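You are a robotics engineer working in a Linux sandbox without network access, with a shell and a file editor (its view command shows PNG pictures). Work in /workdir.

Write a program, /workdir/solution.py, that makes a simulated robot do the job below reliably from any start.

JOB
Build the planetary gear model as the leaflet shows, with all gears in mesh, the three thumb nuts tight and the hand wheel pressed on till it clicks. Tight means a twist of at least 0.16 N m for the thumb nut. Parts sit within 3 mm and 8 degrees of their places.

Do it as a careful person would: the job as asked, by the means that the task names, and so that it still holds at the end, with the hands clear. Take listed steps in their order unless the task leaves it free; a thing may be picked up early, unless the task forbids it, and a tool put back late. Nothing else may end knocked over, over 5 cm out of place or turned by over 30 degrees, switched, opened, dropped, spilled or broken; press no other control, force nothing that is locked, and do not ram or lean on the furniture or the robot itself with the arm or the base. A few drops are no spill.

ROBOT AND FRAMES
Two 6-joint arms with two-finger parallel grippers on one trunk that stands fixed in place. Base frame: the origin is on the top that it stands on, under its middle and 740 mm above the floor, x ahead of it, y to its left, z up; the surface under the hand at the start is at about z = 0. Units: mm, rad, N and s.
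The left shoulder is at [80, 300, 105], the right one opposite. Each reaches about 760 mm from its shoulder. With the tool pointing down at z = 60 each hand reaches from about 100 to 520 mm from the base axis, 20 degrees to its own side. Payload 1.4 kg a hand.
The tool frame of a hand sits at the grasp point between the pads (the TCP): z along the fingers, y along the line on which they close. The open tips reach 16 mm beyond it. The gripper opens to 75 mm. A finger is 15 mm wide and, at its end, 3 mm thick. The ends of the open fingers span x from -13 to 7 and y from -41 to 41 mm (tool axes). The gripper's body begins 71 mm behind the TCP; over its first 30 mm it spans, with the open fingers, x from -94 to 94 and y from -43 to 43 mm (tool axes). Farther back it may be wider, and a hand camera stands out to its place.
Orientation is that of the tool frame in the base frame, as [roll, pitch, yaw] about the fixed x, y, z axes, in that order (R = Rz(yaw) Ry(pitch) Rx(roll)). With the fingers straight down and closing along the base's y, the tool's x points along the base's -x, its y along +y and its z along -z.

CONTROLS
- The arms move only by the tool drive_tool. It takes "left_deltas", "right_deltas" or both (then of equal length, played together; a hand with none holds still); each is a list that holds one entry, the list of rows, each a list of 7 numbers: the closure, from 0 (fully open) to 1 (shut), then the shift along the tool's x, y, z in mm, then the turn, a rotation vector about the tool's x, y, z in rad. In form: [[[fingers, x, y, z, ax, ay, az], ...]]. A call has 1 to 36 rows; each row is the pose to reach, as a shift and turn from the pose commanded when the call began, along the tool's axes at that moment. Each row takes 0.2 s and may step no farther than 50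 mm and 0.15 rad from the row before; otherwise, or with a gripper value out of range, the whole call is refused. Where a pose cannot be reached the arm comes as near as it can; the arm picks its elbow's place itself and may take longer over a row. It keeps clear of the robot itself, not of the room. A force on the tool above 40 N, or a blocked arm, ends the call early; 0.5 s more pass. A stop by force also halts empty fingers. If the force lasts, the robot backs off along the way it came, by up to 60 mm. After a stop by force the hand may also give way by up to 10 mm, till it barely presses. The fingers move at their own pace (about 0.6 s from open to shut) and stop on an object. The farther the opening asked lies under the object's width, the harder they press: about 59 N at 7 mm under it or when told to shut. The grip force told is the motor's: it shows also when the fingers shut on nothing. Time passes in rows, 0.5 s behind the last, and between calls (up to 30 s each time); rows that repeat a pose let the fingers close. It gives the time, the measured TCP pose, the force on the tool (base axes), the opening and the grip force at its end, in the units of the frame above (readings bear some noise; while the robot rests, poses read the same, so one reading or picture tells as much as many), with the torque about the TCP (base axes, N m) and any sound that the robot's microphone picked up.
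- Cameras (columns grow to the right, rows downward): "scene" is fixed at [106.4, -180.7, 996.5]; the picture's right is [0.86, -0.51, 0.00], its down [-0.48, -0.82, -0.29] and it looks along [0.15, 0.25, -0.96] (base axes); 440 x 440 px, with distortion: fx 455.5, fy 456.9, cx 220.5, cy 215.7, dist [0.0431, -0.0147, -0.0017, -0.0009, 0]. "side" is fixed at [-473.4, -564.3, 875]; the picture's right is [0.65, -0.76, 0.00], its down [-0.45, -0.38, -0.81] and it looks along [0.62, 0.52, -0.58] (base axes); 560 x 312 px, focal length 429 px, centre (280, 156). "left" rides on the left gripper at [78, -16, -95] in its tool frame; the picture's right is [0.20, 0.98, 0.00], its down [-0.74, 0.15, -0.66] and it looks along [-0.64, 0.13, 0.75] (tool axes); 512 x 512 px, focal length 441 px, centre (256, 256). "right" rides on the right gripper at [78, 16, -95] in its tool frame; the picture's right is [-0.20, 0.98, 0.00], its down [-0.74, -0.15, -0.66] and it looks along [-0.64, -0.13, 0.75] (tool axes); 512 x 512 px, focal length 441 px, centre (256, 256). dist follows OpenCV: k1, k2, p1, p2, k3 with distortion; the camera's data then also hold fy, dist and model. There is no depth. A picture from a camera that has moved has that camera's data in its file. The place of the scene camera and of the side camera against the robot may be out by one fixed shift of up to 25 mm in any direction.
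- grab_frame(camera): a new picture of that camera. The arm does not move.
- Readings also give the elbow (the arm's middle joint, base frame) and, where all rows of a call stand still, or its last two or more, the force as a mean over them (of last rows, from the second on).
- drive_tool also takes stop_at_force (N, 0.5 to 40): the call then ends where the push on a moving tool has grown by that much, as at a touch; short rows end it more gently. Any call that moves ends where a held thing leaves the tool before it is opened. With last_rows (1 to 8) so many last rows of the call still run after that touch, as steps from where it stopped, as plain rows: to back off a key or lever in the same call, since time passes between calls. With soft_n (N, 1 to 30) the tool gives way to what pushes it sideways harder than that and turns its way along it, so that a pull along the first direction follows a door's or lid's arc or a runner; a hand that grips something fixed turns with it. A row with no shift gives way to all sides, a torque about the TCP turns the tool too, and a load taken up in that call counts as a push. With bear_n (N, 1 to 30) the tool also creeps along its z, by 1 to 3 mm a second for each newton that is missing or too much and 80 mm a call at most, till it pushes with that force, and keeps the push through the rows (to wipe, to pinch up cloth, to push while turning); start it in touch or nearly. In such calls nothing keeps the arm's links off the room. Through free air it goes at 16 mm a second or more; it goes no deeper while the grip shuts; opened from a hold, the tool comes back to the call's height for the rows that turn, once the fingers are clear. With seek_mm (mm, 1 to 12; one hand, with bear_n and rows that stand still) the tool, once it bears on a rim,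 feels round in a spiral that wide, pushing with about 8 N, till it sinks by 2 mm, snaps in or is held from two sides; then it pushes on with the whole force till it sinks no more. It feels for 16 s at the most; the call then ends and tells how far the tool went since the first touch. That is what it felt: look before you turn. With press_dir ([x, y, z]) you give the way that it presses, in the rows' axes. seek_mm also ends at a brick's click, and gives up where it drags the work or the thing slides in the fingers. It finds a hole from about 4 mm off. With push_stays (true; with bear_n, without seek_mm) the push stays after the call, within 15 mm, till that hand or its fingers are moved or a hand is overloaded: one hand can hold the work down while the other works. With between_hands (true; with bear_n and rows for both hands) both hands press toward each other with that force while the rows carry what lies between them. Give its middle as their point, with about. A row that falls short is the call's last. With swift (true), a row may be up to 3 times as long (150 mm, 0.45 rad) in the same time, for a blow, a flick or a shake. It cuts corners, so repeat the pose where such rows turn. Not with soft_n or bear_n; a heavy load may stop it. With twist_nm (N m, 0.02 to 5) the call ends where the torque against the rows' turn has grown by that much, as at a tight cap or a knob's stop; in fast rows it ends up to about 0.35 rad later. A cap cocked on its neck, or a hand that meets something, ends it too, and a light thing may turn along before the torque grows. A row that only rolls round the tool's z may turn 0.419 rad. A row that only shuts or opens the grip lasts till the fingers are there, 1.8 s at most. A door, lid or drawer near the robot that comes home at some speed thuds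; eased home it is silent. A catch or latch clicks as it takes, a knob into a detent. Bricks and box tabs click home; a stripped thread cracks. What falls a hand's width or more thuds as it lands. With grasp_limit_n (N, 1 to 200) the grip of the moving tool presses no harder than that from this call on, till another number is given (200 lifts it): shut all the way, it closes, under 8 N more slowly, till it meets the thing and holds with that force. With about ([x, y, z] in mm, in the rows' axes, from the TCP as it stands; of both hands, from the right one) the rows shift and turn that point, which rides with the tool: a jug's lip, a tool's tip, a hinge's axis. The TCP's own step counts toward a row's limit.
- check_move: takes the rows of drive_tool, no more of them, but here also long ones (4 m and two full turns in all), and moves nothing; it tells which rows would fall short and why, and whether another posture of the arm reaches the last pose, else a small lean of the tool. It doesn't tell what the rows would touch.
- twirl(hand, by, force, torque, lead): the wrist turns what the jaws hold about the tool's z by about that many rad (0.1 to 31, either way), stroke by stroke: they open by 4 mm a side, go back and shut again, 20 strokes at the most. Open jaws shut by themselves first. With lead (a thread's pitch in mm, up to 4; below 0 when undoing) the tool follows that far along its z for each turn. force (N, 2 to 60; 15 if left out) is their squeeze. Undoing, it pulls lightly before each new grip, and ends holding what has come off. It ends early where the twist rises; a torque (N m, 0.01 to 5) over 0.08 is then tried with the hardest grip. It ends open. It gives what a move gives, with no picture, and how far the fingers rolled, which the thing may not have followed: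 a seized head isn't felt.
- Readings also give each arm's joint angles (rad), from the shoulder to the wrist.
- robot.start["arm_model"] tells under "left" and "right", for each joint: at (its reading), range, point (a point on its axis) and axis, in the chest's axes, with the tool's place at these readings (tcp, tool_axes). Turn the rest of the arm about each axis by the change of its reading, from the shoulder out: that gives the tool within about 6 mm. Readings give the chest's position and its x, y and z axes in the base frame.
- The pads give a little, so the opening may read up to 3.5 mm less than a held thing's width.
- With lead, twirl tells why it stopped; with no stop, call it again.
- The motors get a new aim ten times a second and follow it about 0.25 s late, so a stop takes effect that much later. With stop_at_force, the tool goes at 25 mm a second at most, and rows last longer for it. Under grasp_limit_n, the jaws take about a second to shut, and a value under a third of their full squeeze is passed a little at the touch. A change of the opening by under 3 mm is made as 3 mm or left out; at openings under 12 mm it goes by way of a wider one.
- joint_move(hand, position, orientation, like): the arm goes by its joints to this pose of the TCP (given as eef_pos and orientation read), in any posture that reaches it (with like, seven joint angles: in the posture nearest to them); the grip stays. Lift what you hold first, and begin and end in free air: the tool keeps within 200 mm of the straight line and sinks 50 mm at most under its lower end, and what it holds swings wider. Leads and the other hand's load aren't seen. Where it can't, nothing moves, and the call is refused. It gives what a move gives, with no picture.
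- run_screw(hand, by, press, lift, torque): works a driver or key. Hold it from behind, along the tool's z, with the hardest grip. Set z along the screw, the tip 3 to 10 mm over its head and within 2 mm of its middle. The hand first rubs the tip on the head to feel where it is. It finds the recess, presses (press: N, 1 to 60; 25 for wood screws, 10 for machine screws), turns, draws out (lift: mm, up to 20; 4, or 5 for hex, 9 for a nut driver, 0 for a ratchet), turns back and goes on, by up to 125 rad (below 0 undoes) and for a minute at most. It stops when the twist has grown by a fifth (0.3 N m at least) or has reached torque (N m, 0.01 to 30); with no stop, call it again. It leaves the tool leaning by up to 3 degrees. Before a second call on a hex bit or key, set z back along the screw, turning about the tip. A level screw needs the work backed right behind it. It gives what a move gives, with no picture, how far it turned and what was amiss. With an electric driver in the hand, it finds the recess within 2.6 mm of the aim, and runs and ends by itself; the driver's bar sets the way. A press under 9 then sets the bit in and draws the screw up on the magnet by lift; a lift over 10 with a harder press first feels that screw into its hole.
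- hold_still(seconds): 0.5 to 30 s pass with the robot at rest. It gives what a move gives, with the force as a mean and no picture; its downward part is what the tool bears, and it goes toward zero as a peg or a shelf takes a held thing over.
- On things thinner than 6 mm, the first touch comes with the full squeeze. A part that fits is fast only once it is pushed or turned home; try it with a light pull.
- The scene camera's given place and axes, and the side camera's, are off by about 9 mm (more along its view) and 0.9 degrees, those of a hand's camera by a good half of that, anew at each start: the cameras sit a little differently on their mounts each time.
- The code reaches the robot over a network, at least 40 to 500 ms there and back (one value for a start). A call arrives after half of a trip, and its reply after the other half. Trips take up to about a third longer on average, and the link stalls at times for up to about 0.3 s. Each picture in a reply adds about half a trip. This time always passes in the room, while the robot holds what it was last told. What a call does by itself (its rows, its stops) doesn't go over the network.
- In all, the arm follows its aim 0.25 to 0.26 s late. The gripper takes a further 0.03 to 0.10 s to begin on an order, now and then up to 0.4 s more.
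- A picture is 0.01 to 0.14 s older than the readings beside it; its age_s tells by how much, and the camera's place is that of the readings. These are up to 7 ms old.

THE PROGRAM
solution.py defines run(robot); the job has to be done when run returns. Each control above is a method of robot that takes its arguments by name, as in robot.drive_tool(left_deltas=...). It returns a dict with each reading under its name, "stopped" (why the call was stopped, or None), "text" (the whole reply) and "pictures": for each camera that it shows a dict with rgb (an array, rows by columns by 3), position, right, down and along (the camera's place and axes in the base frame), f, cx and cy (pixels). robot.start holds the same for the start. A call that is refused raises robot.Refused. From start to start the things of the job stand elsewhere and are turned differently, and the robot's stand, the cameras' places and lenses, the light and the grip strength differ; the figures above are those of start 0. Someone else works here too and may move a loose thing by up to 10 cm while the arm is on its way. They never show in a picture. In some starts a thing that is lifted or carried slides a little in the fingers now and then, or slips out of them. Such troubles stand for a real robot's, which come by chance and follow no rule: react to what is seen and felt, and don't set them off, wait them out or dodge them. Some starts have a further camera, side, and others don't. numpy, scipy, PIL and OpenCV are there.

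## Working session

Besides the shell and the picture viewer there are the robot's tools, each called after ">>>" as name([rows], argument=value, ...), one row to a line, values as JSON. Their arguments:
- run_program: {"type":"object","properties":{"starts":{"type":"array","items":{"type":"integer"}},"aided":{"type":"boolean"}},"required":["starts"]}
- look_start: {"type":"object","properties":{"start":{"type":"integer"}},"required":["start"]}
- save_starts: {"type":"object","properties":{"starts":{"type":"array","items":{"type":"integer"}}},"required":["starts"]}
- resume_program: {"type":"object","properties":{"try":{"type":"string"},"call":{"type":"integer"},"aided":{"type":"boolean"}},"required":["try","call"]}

Start 0 reads:
time: 0.0
left_eef_pos: [399.6, 297.1, 121.0]
left_orientation: [-3.137, 0.007, -3.138]
left_contact_force: [-0.5, 0.4, -0.2]
left_wrist_torque: [0.01, 0.02, -0.02]
left_grip_width: 75.0
left_gripper_force: 0.0
left_joint angles: [0.005, 0.431, 0.0, 1.316, 1.389, 1.566, 0.007]
left_elbow: [189.8, 299.3, 345.0]
right_eef_pos: [398.6, -298.2, 131.4]
right_orientation: [3.136, 0.007, 3.136]
right_contact_force: [-0.6, 1.1, 0.5]
right_wrist_torque: [0.0, 0.0, 0.03]
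right_grip_width: 75.0
right_gripper_force: 0.1
right_joint angles: [0.002, 0.431, 0.0, 1.272, 1.431, 1.566, 0.007]
right_elbow: [190.0, -300.2, 344.9]
chest position: [0.2, -0.0, 105.0]
chest axes: [[1.0, 0.0, 0.0], [0.0, 1.0, 0.0], [0.0, 0.0, 1.0]]
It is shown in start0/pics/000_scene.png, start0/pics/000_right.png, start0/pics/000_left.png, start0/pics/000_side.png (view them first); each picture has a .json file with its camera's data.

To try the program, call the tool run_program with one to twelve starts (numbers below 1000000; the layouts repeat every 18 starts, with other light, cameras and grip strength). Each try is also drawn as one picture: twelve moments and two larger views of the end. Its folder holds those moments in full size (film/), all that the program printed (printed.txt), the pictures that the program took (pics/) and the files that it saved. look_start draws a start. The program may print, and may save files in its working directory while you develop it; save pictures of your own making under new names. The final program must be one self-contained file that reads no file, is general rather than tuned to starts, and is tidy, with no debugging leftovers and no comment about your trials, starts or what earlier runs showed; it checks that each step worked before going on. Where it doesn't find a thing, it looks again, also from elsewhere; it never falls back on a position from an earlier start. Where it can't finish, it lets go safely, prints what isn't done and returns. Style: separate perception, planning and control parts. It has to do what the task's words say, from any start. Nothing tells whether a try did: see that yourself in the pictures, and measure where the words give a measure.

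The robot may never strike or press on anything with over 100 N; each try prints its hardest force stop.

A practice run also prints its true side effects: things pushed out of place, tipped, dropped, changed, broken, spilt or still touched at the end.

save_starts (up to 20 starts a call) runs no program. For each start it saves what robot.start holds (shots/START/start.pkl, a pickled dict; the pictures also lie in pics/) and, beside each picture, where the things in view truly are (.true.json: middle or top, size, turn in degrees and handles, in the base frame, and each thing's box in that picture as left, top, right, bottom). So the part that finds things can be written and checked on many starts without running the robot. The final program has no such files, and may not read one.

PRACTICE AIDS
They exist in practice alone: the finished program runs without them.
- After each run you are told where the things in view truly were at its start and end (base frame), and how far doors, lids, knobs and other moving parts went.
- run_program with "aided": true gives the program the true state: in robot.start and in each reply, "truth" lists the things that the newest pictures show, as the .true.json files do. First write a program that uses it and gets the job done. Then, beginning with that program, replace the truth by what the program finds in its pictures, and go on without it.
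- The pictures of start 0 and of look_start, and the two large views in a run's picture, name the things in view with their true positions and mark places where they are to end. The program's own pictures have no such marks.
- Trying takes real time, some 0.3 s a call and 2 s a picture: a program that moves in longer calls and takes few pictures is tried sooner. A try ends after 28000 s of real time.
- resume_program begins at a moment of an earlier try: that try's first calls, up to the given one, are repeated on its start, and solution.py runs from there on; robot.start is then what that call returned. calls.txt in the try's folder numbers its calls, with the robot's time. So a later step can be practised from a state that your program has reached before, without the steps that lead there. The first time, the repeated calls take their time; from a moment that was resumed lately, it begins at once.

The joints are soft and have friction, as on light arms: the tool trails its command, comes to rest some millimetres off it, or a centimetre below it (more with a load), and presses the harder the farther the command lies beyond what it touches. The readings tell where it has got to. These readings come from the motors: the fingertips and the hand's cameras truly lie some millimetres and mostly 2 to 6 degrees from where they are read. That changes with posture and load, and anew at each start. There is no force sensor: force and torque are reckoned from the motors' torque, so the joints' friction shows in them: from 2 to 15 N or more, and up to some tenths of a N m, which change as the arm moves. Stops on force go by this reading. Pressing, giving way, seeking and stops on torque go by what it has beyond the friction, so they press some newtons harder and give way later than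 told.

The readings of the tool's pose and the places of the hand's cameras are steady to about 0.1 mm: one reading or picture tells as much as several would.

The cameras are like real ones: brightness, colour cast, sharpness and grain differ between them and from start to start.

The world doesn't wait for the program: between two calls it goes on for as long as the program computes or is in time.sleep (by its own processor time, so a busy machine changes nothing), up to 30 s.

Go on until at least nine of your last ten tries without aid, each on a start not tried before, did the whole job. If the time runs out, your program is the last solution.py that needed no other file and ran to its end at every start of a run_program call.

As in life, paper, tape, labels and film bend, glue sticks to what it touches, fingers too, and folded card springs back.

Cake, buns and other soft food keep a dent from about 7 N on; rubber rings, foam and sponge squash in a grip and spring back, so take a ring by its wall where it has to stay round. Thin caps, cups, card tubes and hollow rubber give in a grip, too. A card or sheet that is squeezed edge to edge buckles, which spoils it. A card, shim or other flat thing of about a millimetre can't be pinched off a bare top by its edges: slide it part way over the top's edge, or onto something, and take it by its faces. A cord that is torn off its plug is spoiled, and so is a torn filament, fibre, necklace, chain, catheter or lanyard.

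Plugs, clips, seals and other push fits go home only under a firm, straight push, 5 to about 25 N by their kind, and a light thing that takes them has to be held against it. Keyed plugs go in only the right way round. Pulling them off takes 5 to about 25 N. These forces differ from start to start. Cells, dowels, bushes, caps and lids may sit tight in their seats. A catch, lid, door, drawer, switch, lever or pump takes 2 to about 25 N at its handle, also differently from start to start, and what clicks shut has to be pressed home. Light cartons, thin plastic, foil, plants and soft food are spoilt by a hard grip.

```bash
cd /workdir; ls -laR . | head -50; nproc; free -g; python3 -V; pip list 2>/dev/null | head -50
```

```text
.:
total 16
drwxr-xr-x  4 agent agent 4096 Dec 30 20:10 .
drwxr-xr-x 22 root  root  4096 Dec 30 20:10 ..
drwxr-xr-x  2 agent agent 4096 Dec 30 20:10 pics
drwxr-xr-x  3 agent agent 4096 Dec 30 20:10 start0

./pics:
total 8
drwxr-xr-x 2 agent agent 4096 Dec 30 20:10 .
drwxr-xr-x 4 agent agent 4096 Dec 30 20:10 ..

./start0:
total 12
drwxr-xr-x 3 agent agent 4096 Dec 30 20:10 .
drwxr-xr-x 4 agent agent 4096 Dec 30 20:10 ..
drwxr-xr-x 2 agent agent 4096 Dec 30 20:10 pics

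./start0/pics:
total 1380
drwxr-xr-x 2 agent agent   4096 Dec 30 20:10 .
drwxr-xr-x 3 agent agent   4096 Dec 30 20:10 ..
-rw-r--r-- 1 agent agent    194 Jan  1  1970 000_left.json
-rw-r--r-- 1 agent agent 306169 Jan  1  1970 000_left.png
-rw-r--r-- 1 agent agent    196 Jan  1  1970 000_right.json
-rw-r--r-- 1 agent agent 379788 Jan  1  1970 000_right.png
-rw-r--r-- 1 agent agent    276 Jan  1  1970 000_scene.json
-rw-r--r-- 1 agent agent 334152 Jan  1  1970 000_scene.png
-rw-r--r-- 1 agent agent    195 Jan  1  1970 000_side.json
-rw-r--r-- 1 agent agent 364032 Jan  1  1970 000_side.png
2
               total        used        free      shared  buff/cache   available
Mem:               3           0           3           0           0           3
Swap:              0           0           0
Python 3.13.15
```

View /workdir/start0/pics/000_scene.png

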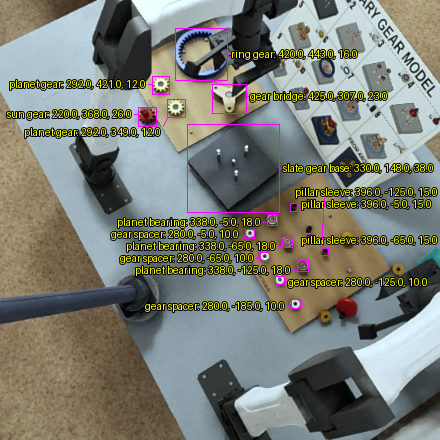

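View /workdir/start0/pics/000_right.png

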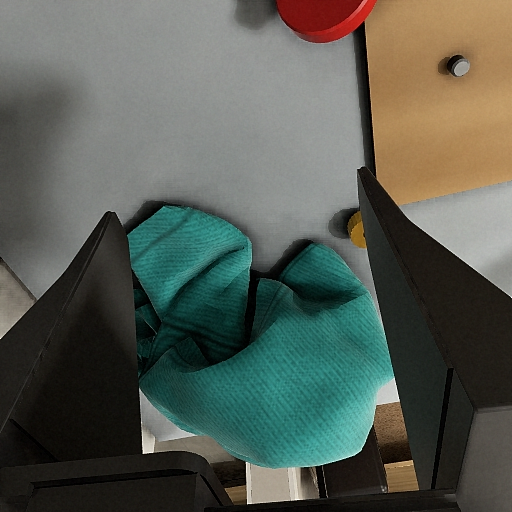

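View /workdir/start0/pics/000_left.png

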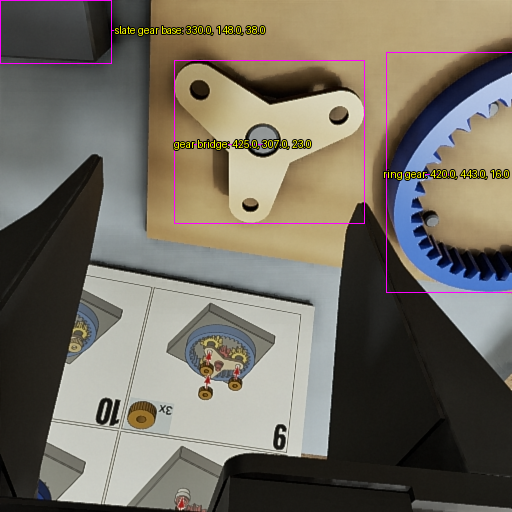

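View /workdir/start0/pics/000_side.png

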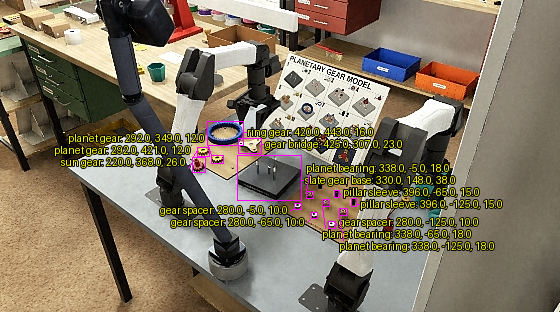

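>>> save_starts(starts=[0,1,2,3,4,5,6,7,8,9,10,11,12,13,14,15,16,17])

```text
shots/0: start.pkl, pics/000_scene.true.json, pics/000_right.true.json, pics/000_left.true.json, pics/000_side.true.json
shots/1: start.pkl, pics/000_scene.true.json, pics/000_right.true.json, pics/000_left.true.json, pics/000_side.true.json
shots/2: start.pkl, pics/000_scene.true.json, pics/000_right.true.json, pics/000_left.true.json, pics/000_side.true.json
shots/3: start.pkl, pics/000_scene.true.json, pics/000_right.true.json, pics/000_left.true.json, pics/000_side.true.json
shots/4: start.pkl, pics/000_scene.true.json, pics/000_right.true.json, pics/000_left.true.json, pics/000_side.true.json
shots/5: start.pkl, pics/000_scene.true.json, pics/000_right.true.json, pics/000_left.true.json, pics/000_side.true.json
shots/6: start.pkl, pics/000_scene.true.json, pics/000_right.true.json, pics/000_left.true.json, pics/000_side.true.json
shots/7: start.pkl, pics/000_scene.true.json, pics/000_right.true.json, pics/000_left.true.json, pics/000_side.true.json
shots/8: start.pkl, pics/000_scene.true.json, pics/000_right.true.json, pics/000_left.true.json, pics/000_side.true.json
shots/9: start.pkl, pics/000_scene.true.json, pics/000_right.true.json, pics/000_left.true.json, pics/000_side.true.json
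shots/10: start.pkl, pics/000_scene.true.json, pics/000_right.true.json, pics/000_left.true.json, pics/000_side.true.json
shots/11: start.pkl, pics/000_scene.true.json, pics/000_right.true.json, pics/000_left.true.json, pics/000_side.true.json
shots/12: start.pkl, pics/000_scene.true.json, pics/000_right.true.json, pics/000_left.true.json, pics/000_side.true.json
shots/13: start.pkl, pics/000_scene.true.json, pics/000_right.true.json, pics/000_left.true.json, pics/000_side.true.json
shots/14: start.pkl, pics/000_scene.true.json, pics/000_right.true.json, pics/000_left.true.json, pics/000_side.true.json
shots/15: start.pkl, pics/000_scene.true.json, pics/000_right.true.json, pics/000_left.true.json, pics/000_side.true.json
shots/16: start.pkl, pics/000_scene.true.json, pics/000_right.true.json, pics/000_left.true.json, pics/000_side.true.json
shots/17: start.pkl, pics/000_scene.true.json, pics/000_right.true.json, pics/000_left.true.json, pics/000_side.true.json
```

```bash
cd /workdir; ls -R shots/0; for f in shots/0/pics/*.true.json; do echo $f; cat $f; echo; done; python3 -c "
import pickle
d=pickle.load(open('shots/0/start.pkl','rb'))
for k,v in d.items():
    if k=='pictures':
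        for c,p in v.items(): print(c,{a:(b.shape if a=='rgb' else b) for a,b in p.items()})
    else: print(k,repr(v))
"
```

```text
shots/0:
pics
start.pkl

shots/0/pics:
000_left.json
000_left.png
000_left.true.json
000_right.json
000_right.png
000_right.true.json
000_scene.json
000_scene.png
000_scene.true.json
000_side.json
000_side.png
000_side.true.json
shots/0/pics/000_left.true.json
{"time_s": 0.0, "things": [{"name": "slate gear base", "centre": [330.0, 148.0, 38.0], "size": [150.0, 150.0, 76.0], "yaw": -83.0, "tilt": 0, "foot_top_z": [0.0, 76.0], "box": [0, 0, 111, 63]}, {"name": "gear spacer", "centre": [280.0, -5.0, 10.0], "size": [18.0, 18.0, 8.0], "yaw": -90.0, "tilt": 0, "foot_top_z": [6.0, 14.0]}, {"name": "gear spacer", "centre": [280.0, -65.0, 10.0], "size": [18.0, 18.0, 8.0], "yaw": -90.0, "tilt": 0, "foot_top_z": [6.0, 14.0]}, {"name": "gear spacer", "centre": [280.0, -125.0, 10.0], "size": [18.0, 18.0, 8.0], "yaw": -90.0, "tilt": 0, "foot_top_z": [6.0, 14.0]}, {"name": "gear spacer", "centre": [280.0, -185.0, 10.0], "size": [18.0, 18.0, 8.0], "yaw": -90.0, "tilt": 0, "foot_top_z": [6.0, 14.0]}, {"name": "planet bearing", "centre": [338.0, -5.0, 18.0], "size": [22.0, 22.0, 7.0], "yaw": -90.0, "tilt": 0, "foot_top_z": [14.0, 21.0]}, {"name": "pillar sleeve", "centre": [396.0, -5.0, 15.0], "size": [13.0, 13.0, 18.0], "yaw": -90.0, "tilt": 0, "foot_top_z": [6.0, 24.0]}, {"name": "planet bearing", "centre": [338.0, -65.0, 18.0], "size": [22.0, 22.0, 7.0], "yaw": -90.0, "tilt": 0, "foot_top_z": [14.0, 21.0]}, {"name": "planet gear", "centre": [292.0, 421.0, 12.0], "size": [41.0, 41.0, 12.0], "yaw": -90.0, "tilt": 0, "foot_top_z": [6.0, 18.0]}, {"name": "pillar sleeve", "centre": [396.0, -65.0, 15.0], "size": [13.0, 13.0, 18.0], "yaw": -90.0, "tilt": 0, "foot_top_z":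 [6.0, 24.0]}, {"name": "planet bearing", "centre": [338.0, -125.0, 18.0], "size": [22.0, 22.0, 7.0], "yaw": -90.0, "tilt": 0, "foot_top_z": [14.0, 21.0]}, {"name": "planet gear", "centre": [292.0, 349.0, 12.0], "size": [41.0, 41.0, 12.0], "yaw": -90.0, "tilt": 0, "foot_top_z": [6.0, 18.0]}, {"name": "pillar sleeve", "centre": [396.0, -125.0, 15.0], "size": [13.0, 13.0, 18.0], "yaw": -90.0, "tilt": 0, "foot_top_z": [6.0, 24.0]}, {"name": "sun gear", "centre": [220.0, 368.0, 26.0], "size": [41.0, 41.0, 46.0], "yaw": -123.0, "tilt": 9, "foot_top_z": [-1.0, 53.0]}, {"name": "ring gear", "centre": [420.0, 443.0, 16.0], "size": [132.0, 132.0, 20.0], "yaw": -90.0, "tilt": 0, "foot_top_z": [6.0, 26.0], "box": [386, 52, 512, 292]}, {"name": "gear bridge", "centre": [425.0, 307.0, 23.0], "size": [84.0, 73.0, 6.0], "yaw": -90.0, "tilt": 0, "foot_top_z": [20.0, 26.0], "box": [174, 60, 364, 223]}]}
shots/0/pics/000_right.true.json
{"time_s": 0.0, "things": [{"name": "slate gear base", "centre": [330.0, 148.0, 38.0], "size": [150.0, 150.0, 76.0], "yaw": -83.0, "tilt": 0, "foot_top_z": [0.0, 76.0]}, {"name": "gear spacer", "centre": [280.0, -5.0, 10.0], "size": [18.0, 18.0, 8.0], "yaw": -90.0, "tilt": 0, "foot_top_z": [6.0, 14.0]}, {"name": "gear spacer", "centre": [280.0, -65.0, 10.0], "size": [18.0, 18.0, 8.0], "yaw": -90.0, "tilt": 0, "foot_top_z": [6.0, 14.0]}, {"name": "gear spacer", "centre": [280.0, -125.0, 10.0], "size": [18.0, 18.0, 8.0], "yaw": -90.0, "tilt": 0, "foot_top_z": [6.0, 14.0]}, {"name": "gear spacer", "centre": [280.0, -185.0, 10.0], "size": [18.0, 18.0, 8.0], "yaw": -90.0, "tilt": 0, "foot_top_z": [6.0, 14.0]}, {"name": "planet bearing", "centre": [338.0, -5.0, 18.0], "size": [22.0, 22.0, 7.0], "yaw": -90.0, "tilt": 0, "foot_top_z": [14.0, 21.0]}, {"name": "pillar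 sleeve", "centre": [396.0, -5.0, 15.0], "size": [13.0, 13.0, 18.0], "yaw": -90.0, "tilt": 0, "foot_top_z": [6.0, 24.0]}, {"name": "planet bearing", "centre": [338.0, -65.0, 18.0], "size": [22.0, 22.0, 7.0], "yaw": -90.0, "tilt": 0, "foot_top_z": [14.0, 21.0]}, {"name": "planet gear", "centre": [292.0, 421.0, 12.0], "size": [41.0, 41.0, 12.0], "yaw": -90.0, "tilt": 0, "foot_top_z": [6.0, 18.0]}, {"name": "pillar sleeve", "centre": [396.0, -65.0, 15.0], "size": [13.0, 13.0, 18.0], "yaw": -90.0, "tilt": 0, "foot_top_z": [6.0, 24.0]}, {"name": "planet bearing", "centre": [338.0, -125.0, 18.0], "size": [22.0, 22.0, 7.0], "yaw": -90.0, "tilt": 0, "foot_top_z": [14.0, 21.0]}, {"name": "planet gear", "centre": [292.0, 349.0, 12.0], "size": [41.0, 41.0, 12.0], "yaw": -90.0, "tilt": 0, "foot_top_z": [6.0, 18.0]}, {"name": "pillar sleeve", "centre": [396.0, -125.0, 15.0], "size": [13.0, 13.0, 18.0], "yaw": -90.0, "tilt": 0, "foot_top_z": [6.0, 24.0]}, {"name": "sun gear", "centre": [220.0, 368.0, 26.0], "size": [41.0, 41.0, 46.0], "yaw": -123.0, "tilt": 9, "foot_top_z": [-1.0, 53.0]}, {"name": "ring gear", "centre": [420.0, 443.0, 16.0], "size": [132.0, 132.0, 20.0], "yaw": -90.0, "tilt": 0, "foot_top_z": [6.0, 26.0]}, {"name": "gear bridge", "centre": [425.0, 307.0, 23.0], "size": [84.0, 73.0, 6.0], "yaw": -90.0, "tilt": 0, "foot_top_z": [20.0, 26.0]}]}
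shots/0/pics/000_scene.true.json
{"time_s": 0.0, "things": [{"name": "slate gear base", "centre": [330.0, 148.0, 38.0], "size": [150.0, 150.0, 76.0], "yaw": -83.0, "tilt": 0, "foot_top_z": [0.0, 76.0], "box": [187, 124, 279, 212]}, {"name": "gear spacer", "centre": [280.0, -5.0, 10.0], "size": [18.0, 18.0, 8.0], "yaw": -90.0, "tilt": 0, "foot_top_z": [6.0, 14.0], "box": [245, 229, 254, 238]}, {"name": "gear spacer", "centre": [280.0, -65.0, 10.0], "size": [18.0, 18.0, 8.0], "yaw": -90.0, "tilt": 0, "foot_top_z": [6.0, 14.0], "box": [260, 252, 269, 261]}, {"name": "gear spacer", "centre": [280.0, -125.0, 10.0], "size": [18.0, 18.0, 8.0], "yaw": -90.0, "tilt": 0, "foot_top_z": [6.0, 14.0], "box": [275, 276, 284, 284]}, {"name": "gear spacer", "centre": [280.0, -185.0, 10.0], "size": [18.0, 18.0, 8.0], "yaw": -90.0, "tilt": 0, "foot_top_z": [6.0, 14.0], "box": [291, 299, 300, 308]}, {"name": "planet bearing", "centre": [338.0, -5.0, 18.0], "size": [22.0, 22.0, 7.0], "yaw": -90.0, "tilt": 0, "foot_top_z": [14.0, 21.0], "box": [267, 214, 277, 225]}, {"name": "pillar sleeve", "centre": [396.0, -5.0, 15.0], "size": [13.0, 13.0, 18.0], "yaw": -90.0, "tilt": 0, "foot_top_z": [6.0, 24.0], "box": [290, 203, 297, 211]}, {"name": "planet bearing", "centre": [338.0, -65.0, 18.0], "size": [22.0, 22.0, 7.0], "yaw": -90.0, "tilt": 0, "foot_top_z": [14.0, 21.0], "box": [282, 237, 292, 247]}, {"name": "planet gear", "centre": [292.0, 421.0, 12.0], "size": [41.0, 41.0, 12.0], "yaw": -90.0, "tilt": 0, "foot_top_z": [6.0, 18.0], "box": [152, 76, 169, 94]}, {"name": "pillar sleeve", "centre": [396.0, -65.0, 15.0], "size": [13.0, 13.0, 18.0], "yaw": -90.0, "tilt": 0, "foot_top_z": [6.0, 24.0], "box": [305, 225, 313, 233]}, {"name": "planet bearing", "centre": [338.0, -125.0, 18.0], "size": [22.0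, 22.0, 7.0], "yaw": -90.0, "tilt": 0, "foot_top_z": [14.0, 21.0], "box": [297, 260, 308, 271]}, {"name": "planet gear", "centre": [292.0, 349.0, 12.0], "size": [41.0, 41.0, 12.0], "yaw": -90.0, "tilt": 0, "foot_top_z": [6.0, 18.0], "box": [167, 99, 185, 117]}, {"name": "pillar sleeve", "centre": [396.0, -125.0, 15.0], "size": [13.0, 13.0, 18.0], "yaw": -90.0, "tilt": 0, "foot_top_z": [6.0, 24.0], "box": [321, 248, 328, 255]}, {"name": "sun gear", "centre": [220.0, 368.0, 26.0], "size": [41.0, 41.0, 46.0], "yaw": -123.0, "tilt": 9, "foot_top_z": [-1.0, 53.0], "box": [138, 107, 156, 126]}, {"name": "ring gear", "centre": [420.0, 443.0, 16.0], "size": [132.0, 132.0, 20.0], "yaw": -90.0, "tilt": 0, "foot_top_z": [6.0, 26.0], "box": [175, 28, 227, 80]}, {"name": "gear bridge", "centre": [425.0, 307.0, 23.0], "size": [84.0, 73.0, 6.0], "yaw": -90.0, "tilt": 0, "foot_top_z": [20.0, 26.0], "box": [212, 84, 246, 113]}]}
shots/0/pics/000_side.true.json
{"time_s": 0.0, "things": [{"name": "slate gear base", "centre": [330.0, 148.0, 38.0], "size": [150.0, 150.0, 76.0], "yaw": -83.0, "tilt": 0, "foot_top_z": [0.0, 76.0], "box": [237, 155, 301, 200]}, {"name": "gear spacer", "centre": [280.0, -5.0, 10.0], "size": [18.0, 18.0, 8.0], "yaw": -90.0, "tilt": 0, "foot_top_z": [6.0, 14.0], "box": [294, 203, 301, 209]}, {"name": "gear spacer", "centre": [280.0, -65.0, 10.0], "size": [18.0, 18.0, 8.0], "yaw": -90.0, "tilt": 0, "foot_top_z": [6.0, 14.0], "box": [311, 212, 317, 218]}, {"name": "gear spacer", "centre": [280.0, -125.0, 10.0], "size": [18.0, 18.0, 8.0], "yaw": -90.0, "tilt": 0, "foot_top_z": [6.0, 14.0], "box": [328, 221, 335, 228]}, {"name": "gear spacer", "centre": [280.0, -185.0, 10.0], "size": [18.0, 18.0, 8.0], "yaw": -90.0, "tilt": 0, "foot_top_z": [6.0, 14.0]}, {"name": "planet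 bearing", "centre": [338.0, -5.0, 18.0], "size": [22.0, 22.0, 7.0], "yaw": -90.0, "tilt": 0, "foot_top_z": [14.0, 21.0], "box": [306, 191, 313, 198]}, {"name": "pillar sleeve", "centre": [396.0, -5.0, 15.0], "size": [13.0, 13.0, 18.0], "yaw": -90.0, "tilt": 0, "foot_top_z": [6.0, 24.0]}, {"name": "planet bearing", "centre": [338.0, -65.0, 18.0], "size": [22.0, 22.0, 7.0], "yaw": -90.0, "tilt": 0, "foot_top_z": [14.0, 21.0], "box": [322, 199, 329, 206]}, {"name": "planet gear", "centre": [292.0, 421.0, 12.0], "size": [41.0, 41.0, 12.0], "yaw": -90.0, "tilt": 0, "foot_top_z": [6.0, 18.0], "box": [197, 147, 209, 156]}, {"name": "pillar sleeve", "centre": [396.0, -65.0, 15.0], "size": [13.0, 13.0, 18.0], "yaw": -90.0, "tilt": 0, "foot_top_z": [6.0, 24.0], "box": [334, 190, 339, 197]}, {"name": "planet bearing", "centre": [338.0, -125.0, 18.0], "size": [22.0, 22.0, 7.0], "yaw": -90.0, "tilt": 0, "foot_top_z": [14.0, 21.0], "box": [339, 208, 347, 215]}, {"name": "planet gear", "centre": [292.0, 349.0, 12.0], "size": [41.0, 41.0, 12.0], "yaw": -90.0, "tilt": 0, "foot_top_z": [6.0, 18.0], "box": [211, 155, 223, 163]}, {"name": "pillar sleeve", "centre": [396.0, -125.0, 15.0], "size": [13.0, 13.0, 18.0], "yaw": -90.0, "tilt": 0, "foot_top_z": [6.0, 24.0], "box": [351, 198, 356, 206]}, {"name": "sun gear", "centre": [220.0, 368.0, 26.0], "size": [41.0, 41.0, 46.0], "yaw": -123.0, "tilt": 9, "foot_top_z": [-1.0, 53.0], "box": [192, 157, 205, 172]}, {"name": "ring gear", "centre": [420.0, 443.0, 16.0], "size": [132.0, 132.0, 20.0], "yaw": -90.0, "tilt": 0, "foot_top_z": [6.0, 26.0], "box": [207, 121, 243, 145]}, {"name": "gear bridge", "centre": [425.0, 307.0, 23.0], "size": [84.0, 73.0, 6.0], "yaw": -90.0, "tilt": 0, "foot_top_z": [20.0, 26.0], "box": [238, 138, 261, 153]}]}
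stopped None
text 'time: 0.0\nleft_eef_pos: [399.6, 297.1, 121.0]\nleft_orientation: [-3.137, 0.007, -3.138]\nleft_contact_force: [-0.5, 0.4, -0.2]\nleft_wrist_torque: [0.01, 0.02, -0.02]\nleft_grip_width: 75.0\nleft_gripper_force: 0.0\nleft_joint angles: [0.005, 0.431, 0.0, 1.316, 1.389, 1.566, 0.007]\nleft_elbow: [189.8, 299.3, 345.0]\nright_eef_pos: [398.6, -298.2, 131.4]\nright_orientation: [3.136, 0.007, 3.136]\nright_contact_force: [-0.6, 1.1, 0.5]\nright_wrist_torque: [0.0, 0.0, 0.03]\nright_grip_width: 75.0\nright_gripper_force: 0.1\nright_joint angles: [0.002, 0.431, 0.0, 1.272, 1.431, 1.566, 0.007]\nright_elbow: [190.0, -300.2, 344.9]\nchest position: [0.2, -0.0, 105.0]\nchest axes: [[1.0, 0.0, 0.0], [0.0, 1.0, 0.0], [0.0, 0.0, 1.0]]'
time 0.0
left_eef_pos [399.6, 297.1, 121.0]
left_orientation [-3.137, 0.007, -3.138]
left_contact_force [-0.5, 0.4, -0.2]
left_wrist_torque [0.01, 0.02, -0.02]
left_grip_width 75.0
left_gripper_force 0.0
left_joint angles [0.005, 0.431, 0.0, 1.316, 1.389, 1.566, 0.007]
left_elbow [189.8, 299.3, 345.0]
right_eef_pos [398.6, -298.2, 131.4]
right_orientation [3.136, 0.007, 3.136]
right_contact_force [-0.6, 1.1, 0.5]
right_wrist_torque [0.0, 0.0, 0.03]
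right_grip_width 75.0
right_gripper_force 0.1
right_joint angles [0.002, 0.431, 0.0, 1.272, 1.431, 1.566, 0.007]
right_elbow [190.0, -300.2, 344.9]
chest position [0.2, -0.0, 105.0]
chest axes [[1.0, 0.0, 0.0], [0.0, 1.0, 0.0], [0.0, 0.0, 1.0]]
scene {'position': array([ 106.4, -180.7,  996.5]), 'right': array([ 0.8622, -0.5066,  0.    ]), 'down': array([-0.4846, -0.8247, -0.2915]), 'along': array([ 0.1477,  0.2513, -0.9566]), 'f': 455.5, 'cx': 220.5, 'cy': 215.7, 'fy': 456.9, 'dist': array([ 0.0431, -0.0147, -0.0017, -0.0009,  0.    ]), 'model': 'radial', 'age_s': 0.092, 'rgb': (440, 440, 3)}
right {'position': array([ 320.9, -282. ,  225.6]), 'right': array([0.2086, 0.978 , 0.0061]), 'down': array([ 0.7333, -0.1605,  0.6607]), 'along': array([ 0.6472, -0.1333, -0.7507]), 'f': 441.0, 'cx': 256.0, 'cy': 256.0, 'age_s': 0.035, 'rgb': (512, 512, 3)}
left {'position': array([320.2, 281.4, 215. ]), 'right': array([-0.2052,  0.9787, -0.0073]), 'down': array([0.7335, 0.1587, 0.661 ]), 'along': array([ 0.648 ,  0.1303, -0.7505]), 'f': 441.0, 'cx': 256.0, 'cy': 256.0, 'age_s': 0.045, 'rgb': (512, 512, 3)}
side {'position': array([-473.4, -564.3,  875. ]), 'right': array([ 0.6451, -0.7641,  0.    ]), 'down': array([-0.4467, -0.3771, -0.8113]), 'along': array([ 0.62  ,  0.5234, -0.5846]), 'f': 428.6, 'cx': 280.0, 'cy': 156.0, 'age_s': 0.076, 'rgb': (312, 560, 3)}
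arm_model {'left': {'at': [0.00471, 0.4304, 0.00017, 1.31511, 1.38928, 1.56521, 0.0075], 'range': [[-2.58309, 3.01942], [-1.53589, 2.05949], [0.0, 0.0], [0.03491, 3.05433], [-1.53589, 1.53589], [0.03491, 3.10669], [-2.05949, 2.05949]], 'point': [[60.0, 300.0, -40.9], [80.0, 299.9, 0.0], [80.0, 299.9, 0.0], [190.1, 299.4, 240.0], [441.8, 298.2, 256.5], [481.8, 298.0, 182.8], [442.6, 298.0, 147.2]], 'axis': [[0.0, 0.0, -1.0], [0.0048, 1.0, 0.0], [0.0, 0.0, 0.0], [0.0048, 1.0, 0.0], [0.0048, 1.0, 0.0], [1.0, -0.0048, 0.0069], [-0.0068, 0.0057, 1.0]], 'slides': [False, False, False, False, False, False, False], 'tcp': [399.5, 297.1, 15.9], 'tool_axes': [[-1.0, -0.0027, -0.0068], [-0.0027, 1.0, -0.0057], [0.0068, -0.0057, -1.0]]}, 'right': {'at': [0.00209, 0.43145, 0.0, 1.27182, 1.43187, 1.56573, 0.0075], 'range': [[-2.58309, 3.01942], [-1.53589, 2.05949], [0.0, 0.0], [0.03491, 3.05433], [-1.53589, 1.53589], [0.03491, 3.10669], [-2.05949, 2.05949]], 'point': [[60.0, -300.0, -40.9], [80.0, -299.9, 0.0], [80.0, -299.9, 0.0], [190.4, -299.7, 239.9], [441.2, -299.2, 267.0], [481.1, -299.1, 193.2], [441.9, -299.0, 157.7]], 'axis': [[0.0, 0.0, 1.0], [-0.0021, 1.0, 0.0], [0.0, 0.0, 0.0], [-0.0021, 1.0, 0.0], [-0.0021, 1.0, 0.0], [-1.0, -0.0021, -0.0064], [0.0064, 0.0052, -1.0]], 'slides': [False, False, False, False, False, False, False], 'tcp': [398.7, -298.1, 26.4], 'tool_axes': [[-1.0, 0.0054, -0.0064], [0.0054, 1.0, 0.0052], [0.0064, 0.0052, -1.0]]}}
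```

```bash
cd /workdir; mkdir -p view; cat > mont.py <<'E'
import sys, cv2, numpy as np
def mont(ims, cols, labels=None):
    h=max(i.shape[0] for i in ims); w=max(i.shape[1] for i in ims)
    rows=(len(ims)+cols-1)//cols
    M=np.zeros((rows*h,cols*w,3),np.uint8)
    for k,i in enumerate(ims):
        r,c=divmod(k,cols)
        M[r*h:r*h+i.shape[0],c*w:c*w+i.shape[1]]=i
        if labels: cv2.putText(M,str(labels[k]),(c*w+4,r*h+16),cv2.FONT_HERSHEY_SIMPLEX,0.5,(0,255,255),1,cv2.LINE_AA)
    return M
if __name__=='__main__':
    out=sys.argv[1]; cols=int(sys.argv[2]); s=float(sys.argv[3])
    ims=[cv2.resize(cv2.imread(f),None,fx=s,fy=s,interpolation=cv2.INTER_CUBIC if s>1 else cv2.INTER_AREA) for f in sys.argv[4:]]
    cv2.imwrite(out,mont(ims,cols,[f[-28:] for f in sys.argv[4:]]))
E
python3 mont.py view/a.png 3 1.3 shots/{0,1,2,3,4,5}/pics/000_scene.png; python3 mont.py view/b.png 3 1.3 shots/{6,7,8,9,10,11}/pics/000_scene.png;python3 mont.py view/c.png 3 1.3 shots/{12,13,14,15,16,17}/pics/000_scene.png
```

```text
(no output)
```

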